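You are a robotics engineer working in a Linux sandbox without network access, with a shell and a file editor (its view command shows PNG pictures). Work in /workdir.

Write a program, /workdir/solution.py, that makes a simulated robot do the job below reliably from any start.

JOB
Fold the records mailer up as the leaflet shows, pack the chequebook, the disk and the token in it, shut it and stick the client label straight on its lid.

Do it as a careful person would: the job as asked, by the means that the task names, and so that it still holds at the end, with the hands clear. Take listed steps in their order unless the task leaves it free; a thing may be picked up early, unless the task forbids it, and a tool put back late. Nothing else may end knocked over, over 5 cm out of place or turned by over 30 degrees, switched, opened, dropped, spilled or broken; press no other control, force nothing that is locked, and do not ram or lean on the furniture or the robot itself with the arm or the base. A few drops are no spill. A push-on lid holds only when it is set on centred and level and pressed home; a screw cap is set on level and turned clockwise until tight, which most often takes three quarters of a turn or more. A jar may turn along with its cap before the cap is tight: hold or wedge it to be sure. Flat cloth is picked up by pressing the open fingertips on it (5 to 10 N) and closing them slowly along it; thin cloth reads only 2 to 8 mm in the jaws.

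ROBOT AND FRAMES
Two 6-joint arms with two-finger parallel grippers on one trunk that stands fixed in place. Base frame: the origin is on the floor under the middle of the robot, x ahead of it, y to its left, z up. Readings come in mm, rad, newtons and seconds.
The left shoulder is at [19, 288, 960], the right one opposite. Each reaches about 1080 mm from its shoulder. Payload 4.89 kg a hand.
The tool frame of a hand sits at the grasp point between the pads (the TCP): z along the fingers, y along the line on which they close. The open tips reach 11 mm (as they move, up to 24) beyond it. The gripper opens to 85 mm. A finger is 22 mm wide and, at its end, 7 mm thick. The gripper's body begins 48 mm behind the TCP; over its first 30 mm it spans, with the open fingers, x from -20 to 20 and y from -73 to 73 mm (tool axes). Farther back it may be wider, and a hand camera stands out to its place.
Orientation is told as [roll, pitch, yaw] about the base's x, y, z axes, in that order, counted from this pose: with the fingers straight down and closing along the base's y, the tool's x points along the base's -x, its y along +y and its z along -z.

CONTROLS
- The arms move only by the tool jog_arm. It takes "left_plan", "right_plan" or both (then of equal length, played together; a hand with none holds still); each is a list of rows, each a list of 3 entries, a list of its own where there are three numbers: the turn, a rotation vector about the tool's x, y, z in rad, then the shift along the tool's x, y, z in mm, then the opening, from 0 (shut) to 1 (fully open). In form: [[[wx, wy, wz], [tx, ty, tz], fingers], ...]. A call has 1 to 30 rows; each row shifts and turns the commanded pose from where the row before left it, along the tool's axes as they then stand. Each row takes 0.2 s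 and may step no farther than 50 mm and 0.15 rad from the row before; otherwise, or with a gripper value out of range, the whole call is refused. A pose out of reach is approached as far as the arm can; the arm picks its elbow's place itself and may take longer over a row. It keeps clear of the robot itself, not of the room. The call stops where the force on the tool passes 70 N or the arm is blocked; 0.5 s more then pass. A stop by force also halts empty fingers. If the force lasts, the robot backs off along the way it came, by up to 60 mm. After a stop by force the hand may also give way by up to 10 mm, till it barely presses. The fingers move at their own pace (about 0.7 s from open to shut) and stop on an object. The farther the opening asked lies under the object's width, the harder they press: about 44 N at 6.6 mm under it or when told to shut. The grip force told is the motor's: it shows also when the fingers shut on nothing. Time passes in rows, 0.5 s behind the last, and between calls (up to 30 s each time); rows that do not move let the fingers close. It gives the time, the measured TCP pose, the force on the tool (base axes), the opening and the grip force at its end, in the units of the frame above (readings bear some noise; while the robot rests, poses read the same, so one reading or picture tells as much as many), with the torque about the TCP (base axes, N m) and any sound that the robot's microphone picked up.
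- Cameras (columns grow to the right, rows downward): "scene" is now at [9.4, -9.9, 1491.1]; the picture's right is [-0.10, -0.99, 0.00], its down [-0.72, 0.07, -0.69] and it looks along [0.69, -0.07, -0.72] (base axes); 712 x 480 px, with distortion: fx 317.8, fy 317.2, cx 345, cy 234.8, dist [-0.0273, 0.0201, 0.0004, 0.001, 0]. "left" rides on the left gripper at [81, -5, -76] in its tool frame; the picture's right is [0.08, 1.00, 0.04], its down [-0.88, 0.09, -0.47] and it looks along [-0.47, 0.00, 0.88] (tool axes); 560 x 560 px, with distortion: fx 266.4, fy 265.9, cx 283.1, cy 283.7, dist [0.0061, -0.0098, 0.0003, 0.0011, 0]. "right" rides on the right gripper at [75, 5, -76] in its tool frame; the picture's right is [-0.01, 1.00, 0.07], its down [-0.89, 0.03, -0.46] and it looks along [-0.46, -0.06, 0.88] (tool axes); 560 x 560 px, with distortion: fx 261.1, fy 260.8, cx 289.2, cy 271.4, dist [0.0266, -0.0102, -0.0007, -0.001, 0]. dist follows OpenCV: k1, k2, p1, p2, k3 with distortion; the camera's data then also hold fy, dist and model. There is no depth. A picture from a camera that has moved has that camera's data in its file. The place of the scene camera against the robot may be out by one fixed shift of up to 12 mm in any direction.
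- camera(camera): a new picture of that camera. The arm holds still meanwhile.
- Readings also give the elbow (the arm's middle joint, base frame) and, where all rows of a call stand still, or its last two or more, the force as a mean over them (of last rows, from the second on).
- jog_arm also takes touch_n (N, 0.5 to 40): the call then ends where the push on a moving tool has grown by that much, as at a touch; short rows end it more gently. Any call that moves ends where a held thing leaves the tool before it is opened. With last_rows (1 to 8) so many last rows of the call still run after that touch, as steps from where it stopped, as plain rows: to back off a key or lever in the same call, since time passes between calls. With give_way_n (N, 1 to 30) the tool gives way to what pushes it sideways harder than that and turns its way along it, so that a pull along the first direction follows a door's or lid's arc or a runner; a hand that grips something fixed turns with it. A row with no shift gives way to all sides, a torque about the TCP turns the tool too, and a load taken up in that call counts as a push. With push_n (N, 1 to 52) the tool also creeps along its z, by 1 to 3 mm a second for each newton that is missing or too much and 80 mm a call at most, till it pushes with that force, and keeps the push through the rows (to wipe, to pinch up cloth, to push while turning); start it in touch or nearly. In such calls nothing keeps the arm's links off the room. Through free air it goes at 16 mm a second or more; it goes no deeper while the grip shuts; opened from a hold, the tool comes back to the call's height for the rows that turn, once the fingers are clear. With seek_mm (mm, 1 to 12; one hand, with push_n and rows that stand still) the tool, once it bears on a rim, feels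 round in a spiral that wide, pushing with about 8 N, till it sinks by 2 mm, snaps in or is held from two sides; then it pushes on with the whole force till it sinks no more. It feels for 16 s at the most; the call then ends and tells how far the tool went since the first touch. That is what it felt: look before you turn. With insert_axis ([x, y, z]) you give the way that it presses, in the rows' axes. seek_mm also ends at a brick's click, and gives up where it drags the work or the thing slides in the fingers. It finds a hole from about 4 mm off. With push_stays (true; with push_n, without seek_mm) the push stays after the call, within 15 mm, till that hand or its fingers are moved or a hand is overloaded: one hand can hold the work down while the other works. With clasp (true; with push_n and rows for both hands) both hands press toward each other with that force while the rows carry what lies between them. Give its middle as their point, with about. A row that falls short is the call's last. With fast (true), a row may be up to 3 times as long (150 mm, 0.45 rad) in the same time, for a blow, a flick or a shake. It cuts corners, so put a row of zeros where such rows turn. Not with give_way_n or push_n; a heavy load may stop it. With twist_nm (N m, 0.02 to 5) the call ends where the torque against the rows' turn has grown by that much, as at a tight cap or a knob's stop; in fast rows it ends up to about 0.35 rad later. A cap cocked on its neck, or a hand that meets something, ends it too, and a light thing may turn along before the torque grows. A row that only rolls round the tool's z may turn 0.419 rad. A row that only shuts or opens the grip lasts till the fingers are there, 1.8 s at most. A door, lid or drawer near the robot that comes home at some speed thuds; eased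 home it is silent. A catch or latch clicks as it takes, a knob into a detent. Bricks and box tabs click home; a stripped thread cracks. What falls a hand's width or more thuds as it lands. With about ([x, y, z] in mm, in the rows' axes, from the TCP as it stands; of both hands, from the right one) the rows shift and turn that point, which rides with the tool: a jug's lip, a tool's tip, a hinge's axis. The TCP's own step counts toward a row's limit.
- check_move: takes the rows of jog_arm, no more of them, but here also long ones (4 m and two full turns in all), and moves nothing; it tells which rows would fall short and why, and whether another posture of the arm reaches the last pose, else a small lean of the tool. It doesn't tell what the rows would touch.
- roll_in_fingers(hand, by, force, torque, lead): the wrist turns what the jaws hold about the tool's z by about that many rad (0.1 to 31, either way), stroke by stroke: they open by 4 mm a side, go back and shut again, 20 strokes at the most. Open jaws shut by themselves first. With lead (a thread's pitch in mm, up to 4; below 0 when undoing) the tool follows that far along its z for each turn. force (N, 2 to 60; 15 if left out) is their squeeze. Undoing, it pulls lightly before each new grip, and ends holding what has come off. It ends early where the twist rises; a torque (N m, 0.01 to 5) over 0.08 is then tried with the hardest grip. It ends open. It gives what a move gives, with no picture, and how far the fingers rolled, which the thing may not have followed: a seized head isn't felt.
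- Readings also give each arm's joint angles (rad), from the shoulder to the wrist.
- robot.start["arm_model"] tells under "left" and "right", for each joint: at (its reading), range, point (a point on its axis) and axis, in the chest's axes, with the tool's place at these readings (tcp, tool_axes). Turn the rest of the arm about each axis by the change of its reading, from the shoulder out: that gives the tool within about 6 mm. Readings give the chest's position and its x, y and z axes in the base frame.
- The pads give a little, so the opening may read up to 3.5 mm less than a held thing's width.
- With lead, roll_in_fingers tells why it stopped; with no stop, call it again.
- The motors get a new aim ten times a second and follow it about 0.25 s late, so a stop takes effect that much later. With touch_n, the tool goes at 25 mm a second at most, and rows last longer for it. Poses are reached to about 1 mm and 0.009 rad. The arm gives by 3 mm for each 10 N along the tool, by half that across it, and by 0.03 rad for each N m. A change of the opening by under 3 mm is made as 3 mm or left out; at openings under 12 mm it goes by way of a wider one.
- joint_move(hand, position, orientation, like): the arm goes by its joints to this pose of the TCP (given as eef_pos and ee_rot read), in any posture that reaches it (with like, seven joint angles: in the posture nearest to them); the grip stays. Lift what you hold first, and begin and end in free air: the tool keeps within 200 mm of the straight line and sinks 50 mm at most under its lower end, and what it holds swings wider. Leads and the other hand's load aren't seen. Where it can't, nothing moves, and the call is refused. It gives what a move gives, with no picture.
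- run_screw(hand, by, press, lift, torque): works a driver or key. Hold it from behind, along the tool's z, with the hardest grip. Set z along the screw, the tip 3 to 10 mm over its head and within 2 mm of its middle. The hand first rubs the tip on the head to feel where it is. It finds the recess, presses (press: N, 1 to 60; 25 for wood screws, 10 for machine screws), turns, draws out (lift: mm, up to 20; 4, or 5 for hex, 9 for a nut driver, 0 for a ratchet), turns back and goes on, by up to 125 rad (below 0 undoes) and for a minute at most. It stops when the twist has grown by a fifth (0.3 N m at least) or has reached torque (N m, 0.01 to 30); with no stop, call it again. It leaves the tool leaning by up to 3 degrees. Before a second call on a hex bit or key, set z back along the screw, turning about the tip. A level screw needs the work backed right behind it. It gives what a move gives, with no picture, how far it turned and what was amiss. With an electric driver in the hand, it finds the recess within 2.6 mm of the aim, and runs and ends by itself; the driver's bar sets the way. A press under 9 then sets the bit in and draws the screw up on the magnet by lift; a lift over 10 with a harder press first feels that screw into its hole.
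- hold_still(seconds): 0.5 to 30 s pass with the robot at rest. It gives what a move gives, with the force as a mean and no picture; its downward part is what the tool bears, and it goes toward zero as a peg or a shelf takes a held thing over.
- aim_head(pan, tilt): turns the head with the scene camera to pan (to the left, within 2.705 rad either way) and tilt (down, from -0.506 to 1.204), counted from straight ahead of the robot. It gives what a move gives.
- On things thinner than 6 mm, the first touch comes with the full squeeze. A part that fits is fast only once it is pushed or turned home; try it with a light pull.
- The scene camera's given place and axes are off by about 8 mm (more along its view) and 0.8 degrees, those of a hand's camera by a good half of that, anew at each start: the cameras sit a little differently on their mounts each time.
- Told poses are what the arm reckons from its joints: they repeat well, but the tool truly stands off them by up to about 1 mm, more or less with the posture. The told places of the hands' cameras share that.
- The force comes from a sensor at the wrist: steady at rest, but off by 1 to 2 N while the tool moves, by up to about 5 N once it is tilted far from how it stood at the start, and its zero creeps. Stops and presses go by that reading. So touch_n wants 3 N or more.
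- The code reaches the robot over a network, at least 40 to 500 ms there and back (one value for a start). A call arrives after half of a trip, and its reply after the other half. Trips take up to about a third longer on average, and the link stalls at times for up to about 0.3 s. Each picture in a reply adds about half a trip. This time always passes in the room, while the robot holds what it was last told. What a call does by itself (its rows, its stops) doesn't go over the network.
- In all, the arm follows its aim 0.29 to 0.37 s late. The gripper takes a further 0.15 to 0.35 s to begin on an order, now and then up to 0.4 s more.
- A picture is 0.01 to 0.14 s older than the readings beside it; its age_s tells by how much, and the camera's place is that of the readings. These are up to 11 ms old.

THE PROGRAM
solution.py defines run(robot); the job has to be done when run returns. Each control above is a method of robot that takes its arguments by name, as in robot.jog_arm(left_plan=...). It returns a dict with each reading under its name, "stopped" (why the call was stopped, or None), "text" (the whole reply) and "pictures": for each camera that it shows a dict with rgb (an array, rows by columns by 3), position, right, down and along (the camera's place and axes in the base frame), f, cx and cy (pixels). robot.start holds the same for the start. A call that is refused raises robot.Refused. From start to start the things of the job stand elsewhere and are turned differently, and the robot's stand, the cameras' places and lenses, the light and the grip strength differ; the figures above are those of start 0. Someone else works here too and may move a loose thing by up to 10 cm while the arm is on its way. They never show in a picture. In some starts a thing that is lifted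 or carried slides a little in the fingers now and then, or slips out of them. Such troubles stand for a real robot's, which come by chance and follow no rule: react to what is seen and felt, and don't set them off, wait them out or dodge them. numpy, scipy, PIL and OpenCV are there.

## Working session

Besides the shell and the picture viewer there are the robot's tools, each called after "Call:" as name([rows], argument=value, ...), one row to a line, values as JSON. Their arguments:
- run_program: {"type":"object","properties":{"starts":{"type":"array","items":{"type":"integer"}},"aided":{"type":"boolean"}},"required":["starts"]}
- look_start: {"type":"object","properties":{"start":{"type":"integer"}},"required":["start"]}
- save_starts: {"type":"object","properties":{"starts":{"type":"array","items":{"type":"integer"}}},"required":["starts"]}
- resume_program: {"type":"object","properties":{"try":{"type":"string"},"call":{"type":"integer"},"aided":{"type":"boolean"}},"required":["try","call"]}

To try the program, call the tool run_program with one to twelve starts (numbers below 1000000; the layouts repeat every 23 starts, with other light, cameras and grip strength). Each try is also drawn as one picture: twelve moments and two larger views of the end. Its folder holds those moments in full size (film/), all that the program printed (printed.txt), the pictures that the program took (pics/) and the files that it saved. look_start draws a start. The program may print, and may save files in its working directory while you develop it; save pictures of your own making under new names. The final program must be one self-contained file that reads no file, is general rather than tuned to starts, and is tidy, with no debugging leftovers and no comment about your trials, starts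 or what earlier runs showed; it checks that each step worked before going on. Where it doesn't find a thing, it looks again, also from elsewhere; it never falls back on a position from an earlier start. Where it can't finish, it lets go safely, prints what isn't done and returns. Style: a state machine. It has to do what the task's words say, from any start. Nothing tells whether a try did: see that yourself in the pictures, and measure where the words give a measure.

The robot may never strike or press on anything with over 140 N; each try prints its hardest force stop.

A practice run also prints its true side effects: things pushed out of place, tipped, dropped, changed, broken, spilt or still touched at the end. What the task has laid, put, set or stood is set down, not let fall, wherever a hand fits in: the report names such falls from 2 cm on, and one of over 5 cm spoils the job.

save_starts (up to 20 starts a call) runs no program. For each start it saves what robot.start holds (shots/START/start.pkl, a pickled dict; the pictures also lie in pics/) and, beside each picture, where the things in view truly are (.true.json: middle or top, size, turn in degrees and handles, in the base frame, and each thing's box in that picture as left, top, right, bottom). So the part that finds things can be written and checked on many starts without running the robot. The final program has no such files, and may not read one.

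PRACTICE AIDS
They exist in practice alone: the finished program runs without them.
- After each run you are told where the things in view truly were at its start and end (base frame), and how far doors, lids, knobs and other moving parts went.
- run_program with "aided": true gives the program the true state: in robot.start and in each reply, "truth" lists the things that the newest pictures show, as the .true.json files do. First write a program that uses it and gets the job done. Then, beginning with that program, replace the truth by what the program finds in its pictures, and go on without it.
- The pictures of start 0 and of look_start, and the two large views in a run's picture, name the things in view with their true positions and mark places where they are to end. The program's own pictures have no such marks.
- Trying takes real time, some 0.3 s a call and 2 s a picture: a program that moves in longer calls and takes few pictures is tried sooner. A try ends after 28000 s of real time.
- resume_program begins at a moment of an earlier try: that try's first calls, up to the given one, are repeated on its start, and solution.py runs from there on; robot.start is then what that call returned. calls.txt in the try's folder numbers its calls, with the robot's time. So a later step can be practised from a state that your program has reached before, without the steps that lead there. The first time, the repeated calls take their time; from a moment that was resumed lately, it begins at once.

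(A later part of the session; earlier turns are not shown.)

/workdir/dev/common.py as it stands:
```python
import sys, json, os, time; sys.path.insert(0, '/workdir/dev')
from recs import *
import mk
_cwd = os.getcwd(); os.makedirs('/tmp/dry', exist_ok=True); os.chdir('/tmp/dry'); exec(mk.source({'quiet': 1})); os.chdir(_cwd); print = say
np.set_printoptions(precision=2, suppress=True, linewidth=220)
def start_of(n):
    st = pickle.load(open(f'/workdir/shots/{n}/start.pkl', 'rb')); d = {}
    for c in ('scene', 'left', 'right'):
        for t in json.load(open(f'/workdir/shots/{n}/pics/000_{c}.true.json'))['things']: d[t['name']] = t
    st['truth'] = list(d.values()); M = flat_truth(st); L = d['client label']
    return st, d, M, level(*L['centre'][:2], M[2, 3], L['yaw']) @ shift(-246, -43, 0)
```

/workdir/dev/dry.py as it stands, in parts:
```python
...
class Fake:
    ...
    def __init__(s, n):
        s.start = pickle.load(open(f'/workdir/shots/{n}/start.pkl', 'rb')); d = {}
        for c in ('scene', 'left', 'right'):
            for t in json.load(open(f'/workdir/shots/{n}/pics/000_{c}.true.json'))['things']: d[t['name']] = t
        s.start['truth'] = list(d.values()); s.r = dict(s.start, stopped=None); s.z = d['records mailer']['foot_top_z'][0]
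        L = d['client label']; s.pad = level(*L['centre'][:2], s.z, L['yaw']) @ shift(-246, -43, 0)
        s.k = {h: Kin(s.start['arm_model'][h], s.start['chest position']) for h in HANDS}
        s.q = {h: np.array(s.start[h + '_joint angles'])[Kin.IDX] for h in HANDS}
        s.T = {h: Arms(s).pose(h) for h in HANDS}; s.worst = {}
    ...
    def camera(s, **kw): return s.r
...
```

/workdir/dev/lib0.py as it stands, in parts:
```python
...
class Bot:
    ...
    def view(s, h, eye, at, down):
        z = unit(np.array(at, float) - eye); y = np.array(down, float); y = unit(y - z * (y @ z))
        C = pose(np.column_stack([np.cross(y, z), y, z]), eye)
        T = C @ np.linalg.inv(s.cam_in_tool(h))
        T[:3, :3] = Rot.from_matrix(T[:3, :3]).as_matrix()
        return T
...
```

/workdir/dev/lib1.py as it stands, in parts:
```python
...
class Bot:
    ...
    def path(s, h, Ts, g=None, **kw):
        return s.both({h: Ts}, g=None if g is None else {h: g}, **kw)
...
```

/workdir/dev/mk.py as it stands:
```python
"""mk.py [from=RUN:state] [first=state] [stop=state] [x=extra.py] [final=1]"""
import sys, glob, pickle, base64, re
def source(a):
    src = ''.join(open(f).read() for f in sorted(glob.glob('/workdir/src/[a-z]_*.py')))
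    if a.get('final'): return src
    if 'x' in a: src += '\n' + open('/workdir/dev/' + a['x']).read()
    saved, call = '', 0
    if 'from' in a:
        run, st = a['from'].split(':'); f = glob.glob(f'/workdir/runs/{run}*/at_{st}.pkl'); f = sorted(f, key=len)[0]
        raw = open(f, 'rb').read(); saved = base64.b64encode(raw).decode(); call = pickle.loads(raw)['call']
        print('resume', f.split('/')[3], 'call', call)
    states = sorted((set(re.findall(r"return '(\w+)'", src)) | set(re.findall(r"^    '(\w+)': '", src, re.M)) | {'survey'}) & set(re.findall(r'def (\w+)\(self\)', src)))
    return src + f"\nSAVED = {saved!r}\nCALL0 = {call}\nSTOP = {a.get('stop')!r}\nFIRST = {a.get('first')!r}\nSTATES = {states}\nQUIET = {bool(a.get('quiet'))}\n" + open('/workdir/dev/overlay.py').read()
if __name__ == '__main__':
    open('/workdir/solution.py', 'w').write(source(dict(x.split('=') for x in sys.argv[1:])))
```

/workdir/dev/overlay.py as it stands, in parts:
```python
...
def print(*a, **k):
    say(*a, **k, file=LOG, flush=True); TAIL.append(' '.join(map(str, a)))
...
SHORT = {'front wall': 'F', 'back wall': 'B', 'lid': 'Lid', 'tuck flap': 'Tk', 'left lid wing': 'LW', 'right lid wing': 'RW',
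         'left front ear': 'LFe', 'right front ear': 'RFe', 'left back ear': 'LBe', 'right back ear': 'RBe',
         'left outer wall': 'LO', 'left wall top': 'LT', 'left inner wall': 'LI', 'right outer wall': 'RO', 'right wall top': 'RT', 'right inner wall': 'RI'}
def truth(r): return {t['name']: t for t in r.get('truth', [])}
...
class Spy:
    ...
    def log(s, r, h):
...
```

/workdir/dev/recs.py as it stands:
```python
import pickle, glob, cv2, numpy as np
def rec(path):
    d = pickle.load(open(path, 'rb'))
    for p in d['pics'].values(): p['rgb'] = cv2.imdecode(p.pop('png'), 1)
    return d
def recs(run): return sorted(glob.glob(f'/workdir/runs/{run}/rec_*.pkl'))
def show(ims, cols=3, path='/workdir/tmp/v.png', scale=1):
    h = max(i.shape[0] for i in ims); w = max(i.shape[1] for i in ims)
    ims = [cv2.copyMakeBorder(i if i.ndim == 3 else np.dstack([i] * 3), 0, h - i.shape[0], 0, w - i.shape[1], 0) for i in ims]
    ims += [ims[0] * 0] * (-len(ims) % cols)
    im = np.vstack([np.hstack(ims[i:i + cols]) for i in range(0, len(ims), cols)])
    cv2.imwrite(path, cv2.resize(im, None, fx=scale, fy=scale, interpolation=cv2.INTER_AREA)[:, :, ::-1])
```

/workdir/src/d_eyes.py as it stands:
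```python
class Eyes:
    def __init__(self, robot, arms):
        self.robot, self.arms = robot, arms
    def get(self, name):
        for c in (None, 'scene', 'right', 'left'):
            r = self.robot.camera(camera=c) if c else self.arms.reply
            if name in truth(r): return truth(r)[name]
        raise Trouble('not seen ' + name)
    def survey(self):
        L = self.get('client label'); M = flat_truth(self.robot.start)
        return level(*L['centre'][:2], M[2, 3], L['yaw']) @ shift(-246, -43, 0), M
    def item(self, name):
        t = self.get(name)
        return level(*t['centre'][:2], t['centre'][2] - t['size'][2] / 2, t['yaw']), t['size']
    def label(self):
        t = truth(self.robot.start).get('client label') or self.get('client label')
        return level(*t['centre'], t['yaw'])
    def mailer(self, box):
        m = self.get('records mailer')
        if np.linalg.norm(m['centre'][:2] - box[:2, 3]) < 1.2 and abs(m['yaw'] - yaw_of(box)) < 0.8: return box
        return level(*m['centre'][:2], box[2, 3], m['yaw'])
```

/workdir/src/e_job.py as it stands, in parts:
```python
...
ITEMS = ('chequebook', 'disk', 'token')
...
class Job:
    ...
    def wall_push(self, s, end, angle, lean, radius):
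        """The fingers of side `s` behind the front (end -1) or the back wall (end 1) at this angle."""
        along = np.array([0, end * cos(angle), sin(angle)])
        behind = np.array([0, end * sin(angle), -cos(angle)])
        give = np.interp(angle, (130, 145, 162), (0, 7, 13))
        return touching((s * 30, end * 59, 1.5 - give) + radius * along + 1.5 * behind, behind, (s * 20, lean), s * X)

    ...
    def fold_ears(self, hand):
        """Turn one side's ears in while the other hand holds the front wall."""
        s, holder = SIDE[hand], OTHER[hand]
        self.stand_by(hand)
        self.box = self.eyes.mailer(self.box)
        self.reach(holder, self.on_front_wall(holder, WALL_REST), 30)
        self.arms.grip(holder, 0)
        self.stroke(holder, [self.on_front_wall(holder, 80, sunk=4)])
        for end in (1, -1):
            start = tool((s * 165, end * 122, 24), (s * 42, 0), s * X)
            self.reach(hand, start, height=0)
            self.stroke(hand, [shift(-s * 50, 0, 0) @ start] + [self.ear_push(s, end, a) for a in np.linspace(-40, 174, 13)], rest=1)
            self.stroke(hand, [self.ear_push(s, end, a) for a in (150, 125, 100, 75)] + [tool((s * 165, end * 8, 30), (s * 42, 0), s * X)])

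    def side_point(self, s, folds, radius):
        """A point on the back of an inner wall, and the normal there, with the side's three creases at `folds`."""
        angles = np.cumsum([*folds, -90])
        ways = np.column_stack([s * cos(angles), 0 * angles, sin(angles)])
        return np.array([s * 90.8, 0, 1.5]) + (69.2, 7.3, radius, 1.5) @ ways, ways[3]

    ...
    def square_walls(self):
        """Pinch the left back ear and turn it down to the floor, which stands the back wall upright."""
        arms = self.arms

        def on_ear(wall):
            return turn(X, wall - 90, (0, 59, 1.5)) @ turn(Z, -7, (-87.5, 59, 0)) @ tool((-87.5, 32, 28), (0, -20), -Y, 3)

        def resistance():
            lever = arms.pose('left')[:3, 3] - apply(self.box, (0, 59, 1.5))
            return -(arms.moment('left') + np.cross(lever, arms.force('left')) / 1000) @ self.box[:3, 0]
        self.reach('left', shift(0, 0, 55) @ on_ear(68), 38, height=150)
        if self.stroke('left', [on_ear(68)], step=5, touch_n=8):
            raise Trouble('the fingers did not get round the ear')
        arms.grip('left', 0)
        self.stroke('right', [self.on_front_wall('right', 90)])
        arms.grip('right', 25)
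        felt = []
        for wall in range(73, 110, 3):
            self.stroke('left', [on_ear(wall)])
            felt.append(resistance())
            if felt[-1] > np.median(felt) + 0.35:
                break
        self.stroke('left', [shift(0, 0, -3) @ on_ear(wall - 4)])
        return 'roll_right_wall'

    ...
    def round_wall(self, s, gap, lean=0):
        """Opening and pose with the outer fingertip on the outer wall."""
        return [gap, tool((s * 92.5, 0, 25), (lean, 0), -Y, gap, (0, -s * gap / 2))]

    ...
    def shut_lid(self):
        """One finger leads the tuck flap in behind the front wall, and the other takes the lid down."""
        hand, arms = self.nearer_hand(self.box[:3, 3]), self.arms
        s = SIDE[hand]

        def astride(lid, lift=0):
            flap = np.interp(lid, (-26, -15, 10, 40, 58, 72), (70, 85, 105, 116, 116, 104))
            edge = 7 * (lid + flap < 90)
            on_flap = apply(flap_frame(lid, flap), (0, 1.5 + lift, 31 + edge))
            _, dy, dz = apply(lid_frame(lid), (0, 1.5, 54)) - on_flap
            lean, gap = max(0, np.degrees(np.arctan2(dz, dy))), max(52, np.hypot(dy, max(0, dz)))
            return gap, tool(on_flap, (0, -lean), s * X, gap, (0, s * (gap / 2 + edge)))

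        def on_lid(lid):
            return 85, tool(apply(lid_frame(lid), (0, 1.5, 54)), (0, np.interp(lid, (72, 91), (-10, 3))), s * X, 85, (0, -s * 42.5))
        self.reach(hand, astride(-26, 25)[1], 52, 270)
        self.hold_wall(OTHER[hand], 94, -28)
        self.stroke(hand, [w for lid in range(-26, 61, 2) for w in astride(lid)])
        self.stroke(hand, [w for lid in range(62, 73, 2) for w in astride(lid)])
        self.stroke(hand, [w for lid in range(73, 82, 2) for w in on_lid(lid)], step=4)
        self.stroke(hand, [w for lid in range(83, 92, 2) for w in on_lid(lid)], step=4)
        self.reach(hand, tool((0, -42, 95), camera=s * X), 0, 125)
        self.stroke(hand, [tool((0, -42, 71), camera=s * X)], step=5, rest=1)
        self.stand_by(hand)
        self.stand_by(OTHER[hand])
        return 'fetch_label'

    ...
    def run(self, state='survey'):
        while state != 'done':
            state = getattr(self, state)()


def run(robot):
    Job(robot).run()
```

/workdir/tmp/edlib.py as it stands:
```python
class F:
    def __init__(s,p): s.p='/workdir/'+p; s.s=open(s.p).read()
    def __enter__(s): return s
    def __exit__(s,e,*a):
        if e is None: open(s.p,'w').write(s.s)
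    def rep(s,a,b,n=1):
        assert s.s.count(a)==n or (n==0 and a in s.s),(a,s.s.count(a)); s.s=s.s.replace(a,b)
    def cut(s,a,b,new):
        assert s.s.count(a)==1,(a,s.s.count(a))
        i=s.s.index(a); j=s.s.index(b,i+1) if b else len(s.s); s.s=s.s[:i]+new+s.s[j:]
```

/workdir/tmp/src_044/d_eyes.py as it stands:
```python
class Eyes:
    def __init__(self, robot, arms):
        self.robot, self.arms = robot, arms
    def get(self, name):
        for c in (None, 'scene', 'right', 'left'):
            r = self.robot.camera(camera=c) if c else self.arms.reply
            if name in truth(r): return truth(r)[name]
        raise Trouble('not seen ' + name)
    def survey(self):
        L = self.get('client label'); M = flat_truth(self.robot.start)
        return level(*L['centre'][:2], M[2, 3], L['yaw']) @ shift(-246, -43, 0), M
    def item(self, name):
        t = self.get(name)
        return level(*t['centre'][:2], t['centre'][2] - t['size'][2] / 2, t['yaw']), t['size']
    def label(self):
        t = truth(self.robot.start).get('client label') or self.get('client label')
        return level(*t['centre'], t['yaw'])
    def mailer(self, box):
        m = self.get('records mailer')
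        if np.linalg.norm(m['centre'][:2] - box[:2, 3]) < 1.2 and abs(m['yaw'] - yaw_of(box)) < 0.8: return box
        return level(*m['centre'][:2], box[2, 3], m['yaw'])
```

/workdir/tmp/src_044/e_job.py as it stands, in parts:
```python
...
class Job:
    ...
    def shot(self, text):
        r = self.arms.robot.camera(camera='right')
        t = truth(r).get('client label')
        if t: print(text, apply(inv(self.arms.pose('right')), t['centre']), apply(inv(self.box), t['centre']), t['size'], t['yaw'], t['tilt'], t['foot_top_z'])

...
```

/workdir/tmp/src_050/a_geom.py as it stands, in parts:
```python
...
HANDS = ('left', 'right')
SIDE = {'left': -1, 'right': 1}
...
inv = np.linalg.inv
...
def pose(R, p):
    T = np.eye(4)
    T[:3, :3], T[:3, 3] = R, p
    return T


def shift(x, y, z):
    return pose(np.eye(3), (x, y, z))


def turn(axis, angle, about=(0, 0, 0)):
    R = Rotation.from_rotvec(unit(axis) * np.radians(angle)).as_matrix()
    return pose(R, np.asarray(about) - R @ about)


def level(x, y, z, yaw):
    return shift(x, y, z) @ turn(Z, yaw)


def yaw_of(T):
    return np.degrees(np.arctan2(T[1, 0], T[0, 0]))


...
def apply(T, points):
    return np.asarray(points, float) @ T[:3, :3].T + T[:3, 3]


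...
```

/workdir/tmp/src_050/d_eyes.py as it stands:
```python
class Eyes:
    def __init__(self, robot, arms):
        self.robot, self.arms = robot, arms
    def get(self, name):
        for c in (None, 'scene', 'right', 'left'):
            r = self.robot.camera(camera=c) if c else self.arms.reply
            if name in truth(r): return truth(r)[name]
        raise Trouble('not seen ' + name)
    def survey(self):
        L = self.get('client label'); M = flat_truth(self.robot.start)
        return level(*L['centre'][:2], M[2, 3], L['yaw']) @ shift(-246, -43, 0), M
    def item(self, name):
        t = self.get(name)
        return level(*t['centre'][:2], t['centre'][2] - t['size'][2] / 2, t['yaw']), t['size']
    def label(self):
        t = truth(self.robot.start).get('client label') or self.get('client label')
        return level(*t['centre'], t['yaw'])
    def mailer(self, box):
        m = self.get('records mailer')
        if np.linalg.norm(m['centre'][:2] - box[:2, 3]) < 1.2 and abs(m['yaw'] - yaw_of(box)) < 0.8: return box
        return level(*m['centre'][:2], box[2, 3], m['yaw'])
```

```bash
cd /workdir && cp src/d_eyes.py dev/aided_eyes.py && cat > src/c_shapes.py <<'E'

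# ---------------------------------------------------------------- shapes, as sets of flat slabs

def rectangle(x0, x1, y0, y1):
    return np.array([(x0, y0), (x1, y0), (x1, y1), (x0, y1)], float)


def centred(length, width):
    return rectangle(-length / 2, length / 2, -width / 2, width / 2)


def slab(outline, bottom, top):
    """The lower and the upper corner for each point of a convex outline."""
    return np.array([[(x, y, bottom), (x, y, top)] for x, y in outline], float)


def blank_panels():
    """name: (parent, way from the hinge to the panel, the hinge's distance that way, slab).

    The mailer's frame lies under the middle of its base, with x to the right and y toward the lid.
    """
    flap = [(75.5, 242.8), (75.5, 280), (72.3, 292), (63.5, 300.8), (51.5, 304)]
    panels = {'base': (None, Y, 0, centred(181.6, 118)),
              'front wall': ('base', -Y, 59, rectangle(-87.5, 87.5, -127, -59)),
              'back wall': ('base', Y, 59, rectangle(-87.5, 87.5, 59, 128)),
              'lid': ('back wall', Y, 128, rectangle(-79.3, 79.3, 128, 242.8)),
              'tuck flap': ('lid', Y, 242.8, flap + [(-x, y) for x, y in flap[::-1]])}
    ear = np.array([(87.5, 62), (141, 65), (141, 108.5), (116, 122.5), (87.5, 122.5)])
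    wing = np.array([(79.3, 132), (115, 144), (139.5, 178), (139.5, 214), (79.3, 235)])
    for side, s in SIDE.items():
        for name, parent, hinge, outline in (
                ('front ear', 'front wall', 87.5, ear * (1, -1)), ('back ear', 'back wall', 87.5, ear),
                ('wing', 'lid', 79.3, wing), ('outer wall', 'base', 90.8, rectangle(90.8, 160, -59.5, 59.5)),
                ('wall top', side + ' outer wall', 160, rectangle(160, 167.3, -55.5, 55.5)),
                ('inner wall', side + ' wall top', 167.3, [(167.3, -55.5), (234, -52.5), (234, 52.5), (167.3, 55.5)])):
            panels[f'{side} {name}'] = (parent, s * X, hinge, np.multiply(outline, (s, 1)))
    return {name: (*link, slab(outline, 0, 3)) for name, (*link, outline) in panels.items()}


PANELS = blank_panels()
CREASES = list(PANELS)[1:]
PAD_SIZE = (740, 470)
PAD_THICKNESS = 4
LABEL_SIZE = (60, 80)


def place_of(values):
    return level(values['x'], values['y'], values['z'], values['yaw'])


def values_of(place):
    return dict(zip('xyz', place[:3, 3]), yaw=yaw_of(place))


def mailer_shape(values):
    frames = {None: place_of(values)}
    for name, (parent, way, hinge, _) in PANELS.items():
        fold = values.get(name, 0)
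        frames[name] = frames[parent] @ turn((way[1], -way[0], 0), fold, way * hinge + 1.5 * Z) if fold else frames[parent]
    return [apply(frames[name], panel[3]) for name, panel in PANELS.items()]


def pad_shape(values):
    return [apply(place_of(values), slab(centred(*PAD_SIZE), -PAD_THICKNESS, 0))]


def item_shape(values):
    return [apply(place_of(values), slab(centred(values['length'], values['width']), 0, values['height']))]


# ---------------------------------------------------------------- pictures, and shapes fitted to them

def ramp(x, zero, one):
    return np.clip((x - zero) / (one - zero), 0, 1)


def normalised(vectors):
    return vectors / (np.linalg.norm(vectors, axis=-1, keepdims=True) + 1e-9)


def sample(image, pixels):
    pixels = pixels.astype(np.float32)
    return cv2.remap(image, pixels[..., 0], pixels[..., 1], cv2.INTER_LINEAR)


class Shot:
    """A picture and its camera. `mount` is how that sits off its told pose: a turn and a shift."""

    def __init__(self, camera, picture, mount):
        self.camera, self.mount = camera, mount
        axes = np.column_stack([picture[axis] for axis in ('right', 'down', 'along')])
        self.told = pose(Rotation.from_matrix(axes).as_matrix(), picture['position'])
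        self.focus = (picture['f'], picture.get('fy', picture['f']))
        self.centre, self.distortion = (picture['cx'], picture['cy']), picture.get('dist', (0,) * 5)
        self.rgb = cv2.GaussianBlur(np.asarray(picture['rgb'], np.float32), (0, 0), 0.7)
        self.size = np.array(self.rgb.shape[1::-1])
        logs = np.log(self.rgb + 10)
        self.light, self.tint = logs[..., 1], logs[..., :2] - logs[..., 1:]

    def eye(self):
        return self.told @ pose(Rotation.from_rotvec(np.radians(self.mount[:3])).as_matrix(), self.mount[3:])

    def pixels(self, points):
        seen = apply(inv(self.eye()), points)
        flat = seen[..., :2] / np.maximum(seen[..., 2:], 5)
        near = flat / np.maximum(1, np.linalg.norm(flat, axis=-1, keepdims=True) / 1.6)
        k1, k2, p1, p2, k3 = self.distortion
        r2 = (near ** 2).sum(-1, keepdims=True)
        bent = flat * (1 + r2 * (k1 + r2 * (k2 + r2 * k3))) + 2 * near * (near @ (p2, p1))[..., None] + r2 * (p2, p1)
        return bent * self.focus + self.centre

    def shows(self, pixels, margin=0):
        return ((pixels > margin) & (pixels < self.size - 1 - margin)).all(-1)

    def mask(self, slabs, grow=0):
        """The pixels that the slabs cover."""
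        mask = np.zeros(self.light.shape, np.uint8)
        corners = np.round(8 * self.pixels(np.concatenate(slabs))).astype(np.int32)
        for part in np.split(corners, np.cumsum([len(s) for s in slabs])[:-1]):
            cv2.fillConvexPoly(mask, cv2.convexHull(part.reshape(-1, 2)), 1, shift=3)
        if grow:
            mask = (cv2.dilate if grow > 0 else cv2.erode)(mask, np.ones((2 * abs(grow) + 1,) * 2, np.uint8))
        return mask.view(bool)

    def contour(self, slabs, spacing=5):
        """Points on the slabs' silhouette, as weights of their corners, and the outward normals in the picture."""
        eye = self.eye()[:3, 3]
        starts = np.cumsum([0] + [len(s) for s in slabs])
        after = np.concatenate([np.roll(np.arange(a, b), -1) for a, b in zip(starts, starts[1:])])
        corners = np.concatenate(slabs) - eye
        middles = np.concatenate([np.broadcast_to(s.mean(0), s.shape) for s in slabs]) - eye
        planes = normalised(np.cross(corners, corners[after]))
        planes *= -np.sign((planes * middles).sum(-1, keepdims=True))
        outer = ((planes[:, 0] * corners[:, 1]).sum(-1) > 0).astype(int)
        if FACING[0]:
            outer = (((corners[:, 1] - corners[:, 0]) * middles[:, 0]).sum(-1) < 0).astype(int)
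        counts = (np.linalg.norm(corners[after, 0] - corners[:, 0], axis=1) / spacing).astype(int)
        edge = np.repeat(np.arange(len(corners)), counts)
        along = np.concatenate([(np.arange(n) + 0.5) / max(n, 1) for n in counts])
        weights = np.zeros((len(edge), len(corners), 2))
        weights[np.arange(len(edge)), edge, outer[edge]] = 1 - along
        weights[np.arange(len(edge)), after[edge], outer[edge]] = along
        weights = weights.reshape(len(edge), -1)
        points = weights @ corners.reshape(-1, 3)
        beside = points + planes[edge, outer[edge]] * (3.2 + 0.004 * np.linalg.norm(points, axis=1, keepdims=True))
        covered = (np.maximum.reduceat(planes @ beside.T, starts[:-1]) < 0).any((0, 1))
        pixels = self.pixels(points + eye)
        keep = ~covered & self.shows(pixels, 4)
        return weights[keep], normalised(self.pixels(beside + eye) - pixels)[keep]

    def edges(self, pixels, normals, likeness, reach):
        """How far along each normal the thing's colour ends, and how clear that is (0 to 1)."""
        steps = np.arange(-reach - 2, reach + 2.1, 0.5)
        line = np.clip(pixels[:, None] + steps[:, None] * normals[:, None], 0, self.size - 1)
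        colour, like = sample(self.rgb, line), sample(likeness, line)
        drop = np.maximum(0, like[:, :-8] - like[:, 8:])
        slope = np.linalg.norm(colour[:, 2:-6] - colour[:, 6:-2], axis=-1)
        steps = steps[4:-4]
        best = (drop * np.sqrt(slope) * np.exp(-(steps / reach) ** 2)).argmax(1)
        peak = slope ** 4 * (np.abs(steps - steps[best, None]) < 1.6) + 1e-9
        rows = np.arange(len(best))
        return peak @ steps / peak.sum(1), ramp(drop[rows, best], 0.15, 0.6) * ramp(slope[rows, best], 3, 15)


FACING = [0]
MOUNT_SPREAD = {'scene': (0.7, 0.7, 0.7, 10, 10, 14), **{hand: (0.4, 0.4, 0.4, 3, 3, 4) for hand in HANDS}}


class Fit:
    """Lays a shape over some shots. `likeness` tells for each pixel how well its colour suits the thing."""

    def __init__(self, shape, guess, spread, shots, likeness):
        self.shape, self.guess, self.spread = shape, guess, spread
        self.values = dict(guess)
        self.views = [(shot, likeness(shot).astype(np.float32)) for shot in shots]
        self.match = 0

    def cover(self, values):
        slabs = self.shape(values)
        return sum((like[shot.mask(slabs)] - 0.5).sum() for shot, like in self.views)

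    def choose(self, changes):
        """Take the change of the values that covers the thing's colour best."""
        self.values = max([self.values] + [{**self.values, **change} for change in changes], key=self.cover)

    def slide(self, steps):
        for step in steps:
            for name, size in (('x', step), ('y', step), ('yaw', step / 2)):
                self.choose({name: self.values[name] + k * size} for k in (-2, -1, 1, 2))

    def refine(self, reaches, calibrate=()):
        """Draw the silhouette onto the edges within each of `reaches` (pixels) in turn.

        The mounts of the cameras in `calibrate` are adjusted too.
        """
        names = list(self.spread)
        mounts = {shot.camera: shot.mount for shot, _ in self.views if shot.camera in calibrate}
        spread = np.concatenate([list(self.spread.values()), *(MOUNT_SPREAD[camera] for camera in mounts)])
        for reach in reaches:
            slabs = self.shape(self.values)
            variants = [slabs] + [self.shape({**self.values, name: self.values[name] + 0.01}) for name in names]
            corners = np.array([np.concatenate(variant).reshape(-1, 3) for variant in variants])
            terms = [self.terms(shot, like, slabs, corners, reach, mounts) for shot, like in self.views]
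            slopes, gaps, clear = (np.concatenate(part) for part in zip(*terms))
            off = np.concatenate([[self.values[name] - self.guess[name] for name in names], *mounts.values()])
            step = np.zeros(len(spread))
            for scale in (reach, reach / 2, reach / 4, reach / 4):
                weighted = slopes.T * clear / (1 + ((gaps - slopes @ step) / scale) ** 2) ** 2 / (1.5 * reach)
                step = np.linalg.solve(weighted @ slopes + np.diag(spread ** -2.0), weighted @ gaps - off / spread ** 2)
            self.values.update({name: self.values[name] + change for name, change in zip(names, step)})
            for mount, change in zip(mounts.values(), step[len(names):].reshape(-1, 6)):
                mount += change
            self.match = ((clear > 0.3) & (np.abs(gaps - slopes @ step) < 1.5)).sum() / max(len(gaps), 20)
        return self.values

    @staticmethod
    def terms(shot, like, slabs, corners, reach, mounts):
        """For each point of the silhouette: how it moves with each unknown, the gap to its edge, and its weight."""
        weights, normals = shot.contour(slabs)
        if not len(weights):
            return np.zeros((0, len(corners) - 1 + 6 * len(mounts))), [], []
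        points = weights @ corners
        pixels, *moved = shot.pixels(points)
        for mount in mounts.values():
            for nudge in np.eye(6) * 0.01:
                mount += nudge
                moved.append(shot.pixels(points[0]))
                mount -= nudge
        return (((moved - pixels) * normals).sum(-1).T / 0.01, *shot.edges(pixels, normals, like, reach))

E
cat >> dev/common.py <<'E'
def overlay(shot, slabs, like=None, zoom=2, crop=True, reach=3):
    im = cv2.resize(shot.rgb.clip(0, 255).astype(np.uint8), None, fx=zoom, fy=zoom, interpolation=cv2.INTER_CUBIC)
    w, n = shot.contour(slabs)
    if not len(w): return im
    p = shot.pixels(w @ np.concatenate(slabs).reshape(-1, 3))
    g, c = shot.edges(p, n, like, reach) if like is not None else (0 * p[:, 0], 1 + 0 * p[:, 0])
    for q, gg, cc in zip(p, g, c): cv2.circle(im, tuple(int(v) for v in ((q + .5) * zoom - .5).round()), 1, (0, 255, 0) if cc > .3 and abs(gg) < 1.5 else (255, 0, 255), -1)
    if crop:
        a = np.maximum(0, (p.min(0) - 25) * zoom).astype(int); b = ((p.max(0) + 25) * zoom).astype(int); im = im[a[1]:b[1], a[0]:b[0]]
    return im
RUNS = [r.split('/')[-1] for r in sorted(glob.glob('/workdir/runs/05[03]_*') + glob.glob('/workdir/runs/048_start3'))]
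E
cat > tmp/t.py <<'E'
exec(open('dev/common.py').read())
def shots_of(run):
    mounts={c:np.zeros(6) for c in MOUNT_SPREAD}; S=[]
    for f in recs(run)[:6]:
        d=rec(f)
        for c,p in d['pics'].items():
            if len(d['pics'])==1 or c=='scene': S.append(Shot(c,p,mounts[c]))
    return S,mounts
def one(run):
    st,d,M,pad=start_of(int(run.split('start')[1])); out=[]
    for FACING[0] in (0,1):
        S,mounts=shots_of(run); g=values_of(M)
        def like(s):
            m=s.mask(mailer_shape(g),-3); p=s.mask(pad_shape(values_of(pad)),-4)&~s.mask(mailer_shape(g),5); lit=s.light>np.log(70)
            a,b=np.median(s.tint[m&lit],0),np.median(s.tint[p&lit],0)
            return ramp((s.tint-b)@(a-b)/((a-b)@(a-b)),0.3,0.85)
        f=Fit(mailer_shape,g,dict(x=50,y=50,z=20,yaw=20),S,like); t=time.time()
        v=f.refine((12,8,6,4,3,3,3),calibrate=MOUNT_SPREAD)
        out+=[v['x']-g['x'],v['y']-g['y'],v['z']-g['z'],v['yaw']-g['yaw'],f.match]
    print(run,np.array(out),mounts['right'],'%.1f'%(time.time()-t))
    pickle.dump((v,mounts),open(f'tmp/cal_{run}.pkl','wb'))
    if run==RUNS[0]: show([overlay(s,mailer_shape(v),l) for s,l in f.views],3,scale=0.65)
    return out
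from multiprocessing import Pool
A=np.array(Pool(2).map(one,RUNS)); print(A.mean(0)); print(A.std(0))
E
OMP_NUM_THREADS=1 OPENBLAS_NUM_THREADS=1 python3 tmp/t.py
```

```text
050_start10 [-0.3   0.56  2.22 -0.18  0.87 -0.22  0.68  0.47 -0.22  0.88] [ 0.27  0.2  -0.02 -3.22  0.08 -8.49] 0.2
050_start2 [-0.28  0.2   2.3   0.06  0.91 -0.09  0.5   0.5   0.02  0.91] [-0.25 -0.3  -0.46 -4.1  -3.2   0.78] 0.2
050_start22 [-0.03  0.09  2.39  0.04  0.93 -0.1   0.1   1.28 -0.01  0.93] [-0.36 -0.27  0.23  1.04 -0.07 -5.13] 0.2
050_start5 [-0.27  0.23  3.23 -0.14  0.91 -0.05  0.49  1.21 -0.18  0.91] [ 0.06 -0.11  0.16 -0.79 -2.23  1.93] 0.2
053_start35 [-0.38  1.4   2.08 -0.03  0.88 -0.08  1.6   0.12 -0.05  0.89] [ 0.2   0.26  0.07 -1.31 -1.63  6.95] 0.2
053_start4 [ 0.44 -0.06  1.63  0.32  0.86  0.67  0.04  0.45  0.28  0.86] [-0.14  0.1  -0.35 -0.02 -0.15  9.54] 0.2
053_start53 [-0.35 -0.64  2.81 -0.26  0.94 -0.44 -0.63  1.64 -0.32  0.93] [ 0.34  0.37  0.3  -2.89  1.76 -4.07] 0.2
053_start55 [-0.81  0.87  4.31  0.01  0.9  -0.77  1.12  2.87 -0.01  0.9 ] [ -0.24   0.02   0.08   1.63   2.19 -10.94] 0.2
048_start3 [ 1.19 -0.24  1.55  0.16  0.91  1.33  0.02  0.25  0.12  0.9 ] [ 0.46  0.29 -0.05 -1.32 -5.85  2.53] 0.2
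050_start1 [-0.9   0.51  5.47 -0.24  0.79 -0.83  0.58  4.16 -0.3   0.79] [-0.04 -0.2   0.19 -1.11  1.94  2.97] 0.2
053_start22 [0.   0.02 2.75 0.08 0.92 0.02 0.05 1.48 0.01 0.92] [-0.35 -0.26  0.23  1.01  0.32 -5.34] 0.2
053_start23 [ 0.09 -0.02  3.74  0.16  0.91  0.24  0.24  2.    0.12  0.91] [-0.09  0.21  0.08 -2.48 -1.1  -1.14] 0.2
053_start49 [0.14 0.2  1.67 0.24 0.91 0.21 0.45 0.34 0.21 0.92] [-0.14 -0.43  0.19 -2.66  0.57  1.62] 0.2
053_start52 [ 0.37  0.56  3.17 -0.17  0.88  0.46  0.7   1.74 -0.22  0.86] [ 0.13 -0.36 -0.31 -4.32  2.98  1.63] 0.2
053_start57 [-0.5   0.56  2.95  0.07  0.91 -0.34  0.72  1.03  0.02  0.91] [-0.23 -0.29  0.12 -1.09 -0.9  -1.36] 0.2
053_start60 [ 0.63  0.27  0.32 -0.04  0.9   0.67  0.69 -1.08 -0.08  0.9 ] [-0.1   0.12  0.28 -4.98  0.27 -5.43] 0.2
[-0.06  0.28  2.66  0.    0.9   0.04  0.46  1.15 -0.04  0.89]
[0.52 0.46 1.17 0.16 0.03 0.54 0.49 1.18 0.17 0.03]
```

```bash
cd /workdir && cat >> dev/common.py <<'E'
def survey_shots(run, mounts):
    S = []
    for f in recs(run)[:6]:
        d = rec(f)
        S += [Shot(c, p, mounts[c]) for c, p in d['pics'].items() if len(d['pics']) == 1 or c == 'scene']
    return S
from multiprocessing import Pool
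E
sed -i '1s/^/import os; os.environ["OMP_NUM_THREADS"] = os.environ["OPENBLAS_NUM_THREADS"] = "1"\n/' dev/common.py
cat > tmp/t.py <<'E'
exec(open('dev/common.py').read())
k=3.2; xs=np.arange(-20,250,1/k); ys=np.arange(315,-140,-1/k); G=np.stack([*np.meshgrid(xs,ys),np.full((len(ys),len(xs)),3.)],-1); ims=[]
for run in RUNS[:12]:
    v,mounts=pickle.load(open(f'tmp/cal_{run}.pkl','rb'))
    for s in survey_shots(run,mounts)[:3]:
        for m in (1,-1): ims.append(sample(s.rgb,s.pixels(apply(place_of(v),G*(m,1,1)))).astype(np.uint8))
im=np.median(ims,0).astype(np.uint8).copy()
for name,p in PANELS.items():
    P=p[3][:,0,:2]; q=np.c_[(P[:,0]+20)*k,(315-P[:,1])*k]
    for a,b in zip(q,np.roll(q,-1,0)):
        for t in np.linspace(a,b,int(np.linalg.norm(a-b)/8)+2): cv2.circle(im,tuple(map(int,t.round())),1,(0,255,0),-1)
for x in range(0,250,20): cv2.line(im,(int((x+20)*k),0),(int((x+20)*k),12),(255,255,255)); cv2.putText(im,str(x),(int((x+20)*k),24),0,0.4,(255,255,255))
show([im],1)
E
python3 tmp/t.py
```

```text
(no output)
```

View /workdir/tmp/v.png

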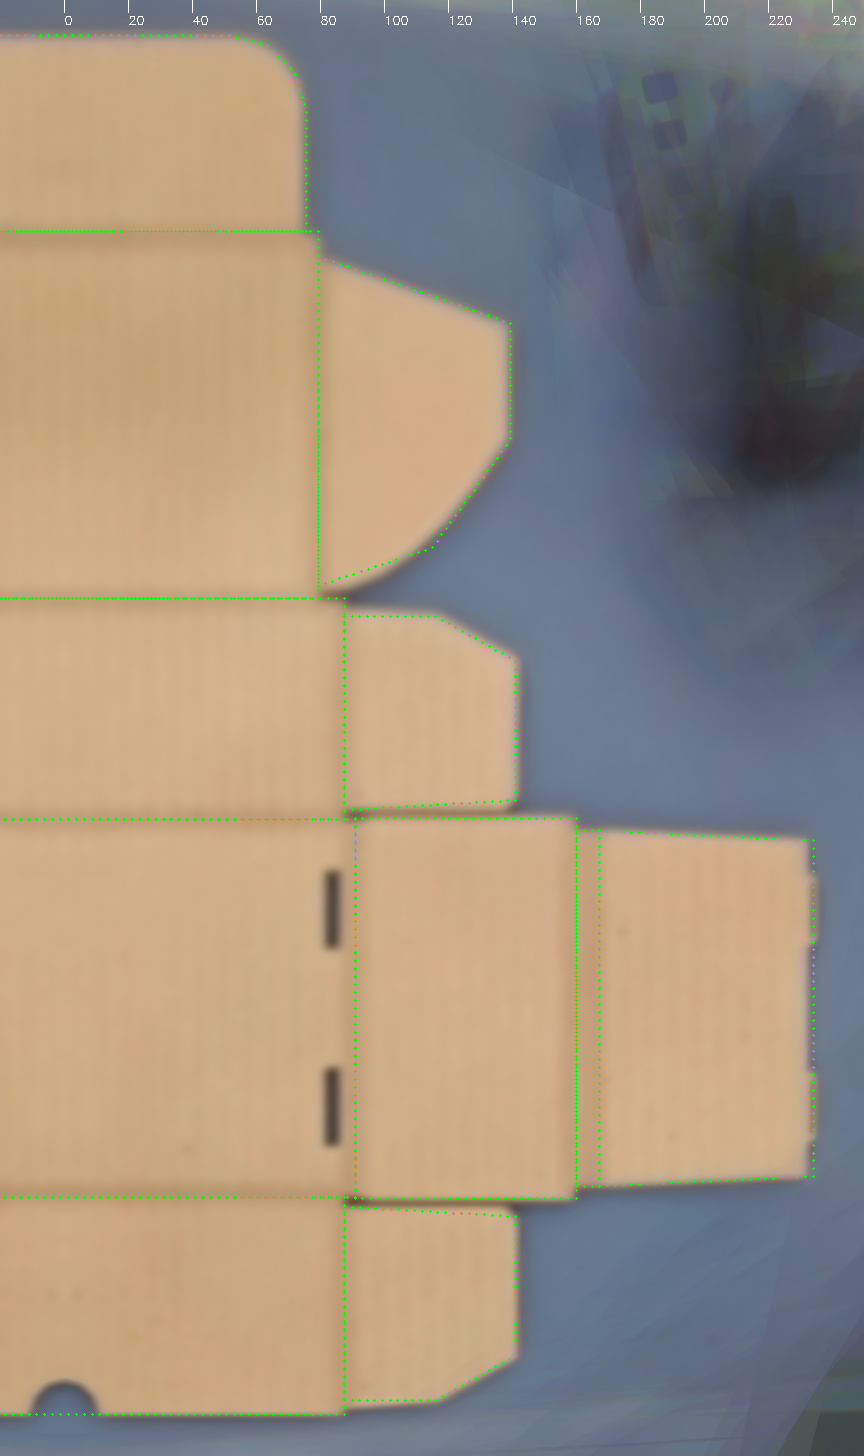

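```bash
cd /workdir && cat > tmp/ed.py <<'E'
from edlib import F
with F('src/c_shapes.py') as f:
    f.rep("[(87.5, 62), (141, 65), (141, 108.5), (116, 122.5), (87.5, 122.5)]","[(87.5, 62), (141.5, 62), (141.5, 110), (116, 123.7), (87.5, 125.5)]")
    f.rep("[(79.3, 132), (115, 144), (139.5, 178)","[(79.3, 129), (99, 134.5), (117, 147), (139.5, 178)")
    f.rep("(234, -52.5), (234, 52.5)","(233.5, -52.5), (233.5, 52.5)")
E
PYTHONPATH=tmp python3 tmp/ed.py; cat > tmp/t.py <<'E'
exec(open('dev/common.py').read())
def one(run):
    st,d,M,pad=start_of(int(run.split('start')[1])); out=[]; R=[]
    for FACING[0] in (0,1):
        mounts={c:np.zeros(6) for c in MOUNT_SPREAD}; S=survey_shots(run,mounts); g=values_of(M); ref={}
        def like(s):
            m=s.mask(mailer_shape(g),-3); p=s.mask(pad_shape(values_of(pad)),-4)&~s.mask(mailer_shape(g),5); lit=s.light>np.log(70)
            a,b=np.median(s.tint[m&lit],0),np.median(s.tint[p&lit],0); ref[s.camera]=a,b
            return ramp((s.tint-b)@(a-b)/((a-b)@(a-b)),0.3,0.85)
        f=Fit(mailer_shape,g,dict(x=50,y=50,z=0.3,yaw=20),S,like)
        v=f.refine((12,8,6,4,3,3,3),calibrate=MOUNT_SPREAD)
        out+=[*apply(inv(M),[v['x'],v['y'],v['z']]),v['yaw']-g['yaw'],f.match]
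        pickle.dump((v,mounts,ref),open(f'tmp/cal{FACING[0]}_{run}.pkl','wb'))
        for s,l in f.views[:3]:
            sl=mailer_shape(v); w,n=s.contour(sl); P=w@np.concatenate(sl).reshape(-1,3); gap,c=s.edges(s.pixels(P),n,l,3)
            Q=apply(inv(place_of(v)),P); dist=apply(inv(s.eye()),P)[:,2]
            R+=[(FACING[0],round(abs(q[0])),round(q[1]),gg*dd/263) for q,gg,dd,cc in zip(Q,gap,dist,c) if cc>.5]
    return out,R
res=Pool(2).map(one,RUNS); A=np.array([r[0] for r in res]); print(A.mean(0)); print(A.std(0))
R=np.array([x for r in res for x in r[1]])
for name,(x,y) in dict(flapend=(25,304),flapc=(68,296),flapside=(75,260),wtop1=(92,230),wtop2=(128,218),wtip=(139,196),wlow=(129,163),wlow2=(109,141),bear=(130,116),btip=(141,86),ow=(152,59),iw1=(180,55),iw2=(222,53),end=(233,0),tab=(233,31),iw2f=(222,-53),iw1f=(180,-55),ftip=(141,-86),fear=(130,-116),fear2=(102,-125),front=(50,-127)).items():
    k=np.hypot(R[:,1]-x,R[:,2]-y)<9; print(name,*['%.1f'%np.median(R[k&(R[:,0]==F),3]) for F in (0,1)],end=' | ')
E
python3 tmp/t.py
```

```text
[0.41 0.5  0.16 0.07 0.93 0.13 0.51 0.09 0.02 0.95]
[0.45 0.39 0.06 0.18 0.04 0.42 0.39 0.08 0.17 0.04]
flapend 0.2 0.0 | flapc 0.3 0.3 | flapside -1.0 -0.7 | wtop1 0.2 0.1 | wtop2 -0.1 -0.1 | wtip -0.6 -0.5 | wlow -0.8 -0.3 | wlow2 -2.0 -1.0 | bear -0.1 -0.1 | btip 0.1 0.2 | ow 0.3 0.5 | iw1 0.2 0.4 | iw2 0.2 0.5 | end -0.8 -1.0 | tab 0.3 0.2 | iw2f 0.2 0.4 | iw1f 0.1 0.4 | ftip 0.0 0.1 | fear 0.0 -0.3 | fear2 -0.2 -0.4 | front 0.3 0.2 | 
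```

```bash
cd /workdir && python3 - <<'E'
s=open('dev/ev_mailer.py').read()
s=s.replace("        S = [Shot(c, p","""        if 'yaw' not in m:
            L, Rr = (np.array(T[f'records mailer {h} outer wall']['centre']) for h in HANDS); m = dict(centre=(L + Rr) / 2, yaw=np.degrees(np.arctan2(*(Rr - L)[1::-1])))
        S = [Shot(c, p""")
open('dev/ev_mailer.py','w').write(s)
E
time python3 dev/ev_mailer.py 2>&1 | tail -14; FACING=1 python3 dev/ev_mailer.py 2>&1 | tail -14
```

```text
fetch_blank       [ 0.82  1.01 -0.1 ] [1.04 1.05 0.27] worst 3.3 3_start23 match 0.68/0.77 
raise_back_wall   [-0.43  0.35  0.06] [0.39 0.61 0.26] worst 2.1 0_start1 match 0.65/0.84 F 20
raise_front_wall  [-0.46  1.22  0.05] [0.56 0.63 0.38] worst 2.3 3_start49 match 0.59/0.66 F -3 B 2 Lid -2 LBe -2 RBe 2
fold_right_ears   [-0.09  0.78  0.11] [0.61 0.6  0.35] worst 1.9 3_start55 match 0.82/0.92 Lid -2 LFe -1 RFe -1 LBe -1
fold_left_ears    [-0.22  0.8  -0.07] [0.72 0.5  0.2 ] worst 2.5 3_start55 match 0.81/0.91 Lid -2 LFe 3 RFe 5 RBe 5
square_walls      [0.72 0.3  0.12] [0.9  0.74 0.27] worst 2.4 3_start49 match 0.64/0.70 F 6 B 1 LFe -6 LBe 6 RFe -3 RBe 4
fold_wings        [ 0.28  0.78 -0.03] [0.39 0.51 0.12] worst 1.7 0_start1 match 0.84/0.88 Lid -1
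fold_wings1       [ 0.54  0.72 -0.08] [0.61 0.46 0.14] worst 1.7 8_start3 match 0.83/0.86 Lid -1
fold_wings2       [0.39 0.56 0.01] [0.64 0.58 0.22] worst 1.8 3_start53 match 0.84/0.86 Lid -1
pack              [ 0.22  0.47 -0.16] [0.86 0.72 0.23] worst 1.9 3_start55 match 0.81/0.85 Lid 1 Tk 2
shut_lid          [ 0.52  0.32 -0.19] [0.74 0.67 0.17] worst 1.7 3_start53 match 0.81/0.85 Lid 1 Tk 2
fetch_label       [ 0.44  0.31 -0.12] [0.39 0.74 0.13] worst 1.3 3_start52 match 0.85/0.87 Lid 5 Tk -7
press_label       [0.23 0.35 0.02] [0.45 0.42 0.16] worst 1.4 3_start53 match 0.83/0.87 Lid 4 Tk -5
fetch_blank       [-0.65  0.99 -0.13] [1.05 0.96 0.26] worst 3.0 3_start23 match 0.62/0.76 
raise_back_wall   [-0.09  0.15  0.09] [0.38 0.57 0.26] worst 1.6 0_start1 match 0.68/0.84 F 17
raise_front_wall  [-0.14  0.87  0.09] [0.31 0.76 0.34] worst 2.0 3_start52 match 0.61/0.68 F -6 B 2 Lid -2 LBe -2 RBe -2
fold_right_ears   [-0.27  0.38  0.09] [0.57 0.64 0.37] worst 1.8 3_start55 match 0.77/0.90 Lid -1 LFe 2 RFe 2 LBe -2
fold_left_ears    [-0.09  0.43 -0.09] [0.62 0.53 0.21] worst 1.7 3_start55 match 0.80/0.90 Lid -1 LFe 3 RFe 4 RBe -6
square_walls      [ 0.01 -0.13  0.08] [0.98 0.6  0.3 ] worst 2.2 3_start49 match 0.61/0.70 F 6 B -1 LFe -4 LBe 4 RFe 6 RBe -6
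fold_wings        [ 0.08  0.27 -0.04] [0.35 0.52 0.15] worst 1.3 0_start1 match 0.86/0.90 Lid -1
fold_wings1       [ 0.27  0.22 -0.08] [0.62 0.48 0.15] worst 1.6 3_start4 match 0.85/0.88 Lid -1
fold_wings2       [0.33 0.06 0.04] [0.6  0.6  0.23] worst 1.6 3_start49 match 0.85/0.87 Lid -1
pack              [ 0.16 -0.01 -0.14] [0.77 0.7  0.2 ] worst 1.5 3_start55 match 0.81/0.85 Lid 1 Tk -3
shut_lid          [ 0.48 -0.18 -0.17] [0.61 0.63 0.15] worst 1.3 3_start4 match 0.81/0.86 Lid 1 Tk -2
fetch_label       [ 0.34 -0.05 -0.15] [0.35 0.71 0.14] worst 1.3 3_start4 match 0.88/0.91 Lid 7 Tk -8
press_label       [ 0.07 -0.    0.05] [0.43 0.44 0.14] worst 1.2 3_start4 match 0.86/0.90 Lid 6 Tk -6
real	0m21.424s
user	0m36.939s
sys	0m1.233s
```

```bash
cd /workdir && cat > tmp/t.py <<'E'
exec(open('dev/common.py').read())
rng=np.random.default_rng(0)
def pts(s,T,P,z):
    uv=s.pixels(apply(T,np.c_[P,np.full(len(P),z)])); uv=uv[s.shows(uv,2)&((uv[:,1]<300)|(s.camera=='scene'))]
    return sample(s.tint,uv[None])[0] if len(uv) else np.zeros((0,2))
def itempix(s,t):
    v=dict(zip('xyz',t['centre']),yaw=t['yaw'],length=t['size'][0],width=t['size'][1],height=t['size'][2]); v['z']-=v['height']/2
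    m=s.mask(item_shape(v),2 if s.camera=='scene' else -2); x=s.tint[m]
    return x[rng.integers(0,len(x),60)] if len(x)>50 else x[:0]
def one(a):
    out={k:[] for k in (*ITEMS,'card','desk','pad')}
    def add(s,off,d,M,pad,box=False):
        for n in ITEMS:
            if n in d and d[n]['centre'][2]>700: out[n].append(itempix(s,d[n])-off)
        out['card'].append(pts(s,M,rng.uniform((-75,-50),(75,50),(20,2)),3)-off); out['desk'].append(pts(s,pad,rng.uniform((-510,150),(-420,450),(20,2)),-4)-off); out['pad'].append(pts(s,pad,rng.uniform((-350,-220),(-270,-170),(10,2)),0)-off)
    if isinstance(a,int):
        st,d,M,pad=start_of(a); s=Shot('scene',st['pictures']['scene'],np.zeros(6))
        m=s.mask(mailer_shape(values_of(M)),-3); p=s.mask(pad_shape(values_of(pad)),-4)&~s.mask(mailer_shape(values_of(M)),5)
        add(s,(np.median(s.tint[m],0)+np.median(s.tint[p],0))/2-(0.015,0.05),d,M,pad)
    else:
        st,d,M,pad=start_of(int(a.split('start')[1])); v0,mounts,ref=pickle.load(open(f'tmp/cal1_{a}.pkl','rb'))
        for f in recs(a):
            r=pickle.load(open(f,'rb'))
            if r['tag'] in ITEMS and r['where'][-1]=='clear_space' or r['tag']=='mailer' and r['where'][-1]=='pack':
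                r=rec(f); m=r['truth'].get('records mailer'); B=level(*m['centre'],m['yaw']) if m else M
                for c in HANDS: add(Shot(c,r['pics'][c],mounts[c]),np.mean(ref[c],0)-(0.015,0.05),r['truth'],B,pad)
    return {k:np.concatenate(v+[np.zeros((0,2))]) for k,v in out.items()}
ims=[]
for L in (list(range(63)),RUNS):
    R=Pool(2).map(one,L); im=np.full((720,760,3),255,np.uint8)
    for g in np.arange(-1,2,0.25):
        cv2.line(im,(int(280+g*280),0),(int(280+g*280),720),(200,200,200) if g else (0,0,0)); cv2.line(im,(0,int(560-g*280)),(760,int(560-g*280)),(200,200,200) if g else (0,0,0))
    for k,col in dict(chequebook=(0,170,0),disk=(255,0,0),token=(220,190,0),desk=(0,200,220),card=(120,60,10),pad=(0,0,255)).items():
        for u,v in np.concatenate([r[k] for r in R]): cv2.circle(im,(int(280+u*280),int(560-v*280)),0 if L is RUNS else 1,col,-1)
    ims.append(im)
show(ims,2)
E
python3 tmp/t.py
```

```text
(no output)
```

View /workdir/tmp/v.png

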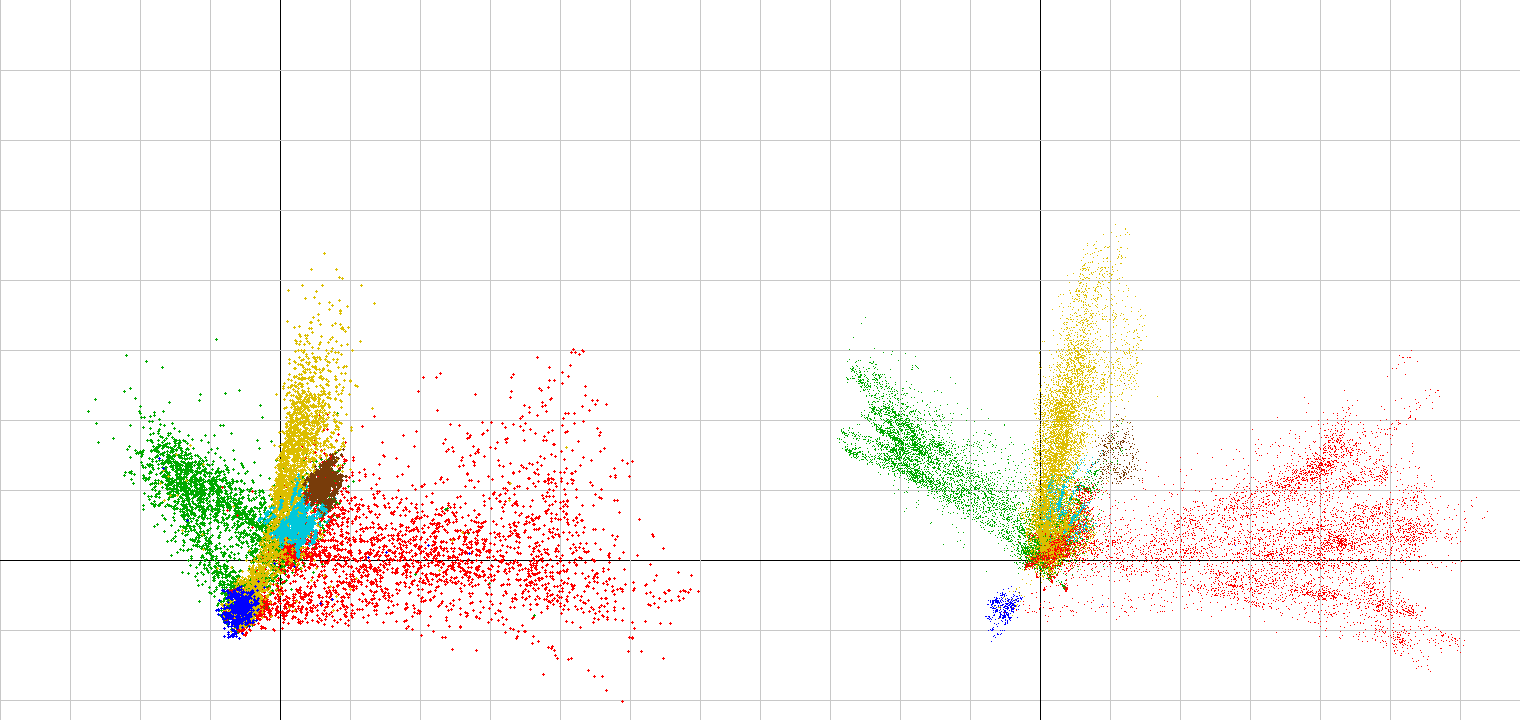

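```bash
cd /workdir && cat > tmp/t.py <<'E'
import sys; sys.path.insert(0,'dev')
from recs import *
ims=[]
for run in ('053_start60','053_start53','053_start52'):
    for f in recs(run):
        r=pickle.load(open(f,'rb'))
        if r['tag'] in('inside','labelview','held','final'):
            r=rec(f); ims.append(r['pics']['left' if r['tag']=='held' else 'right']['rgb'][40:400,100:470])
show(ims,4,scale=1)
E
python3 tmp/t.py
```

```text
(no output)
```

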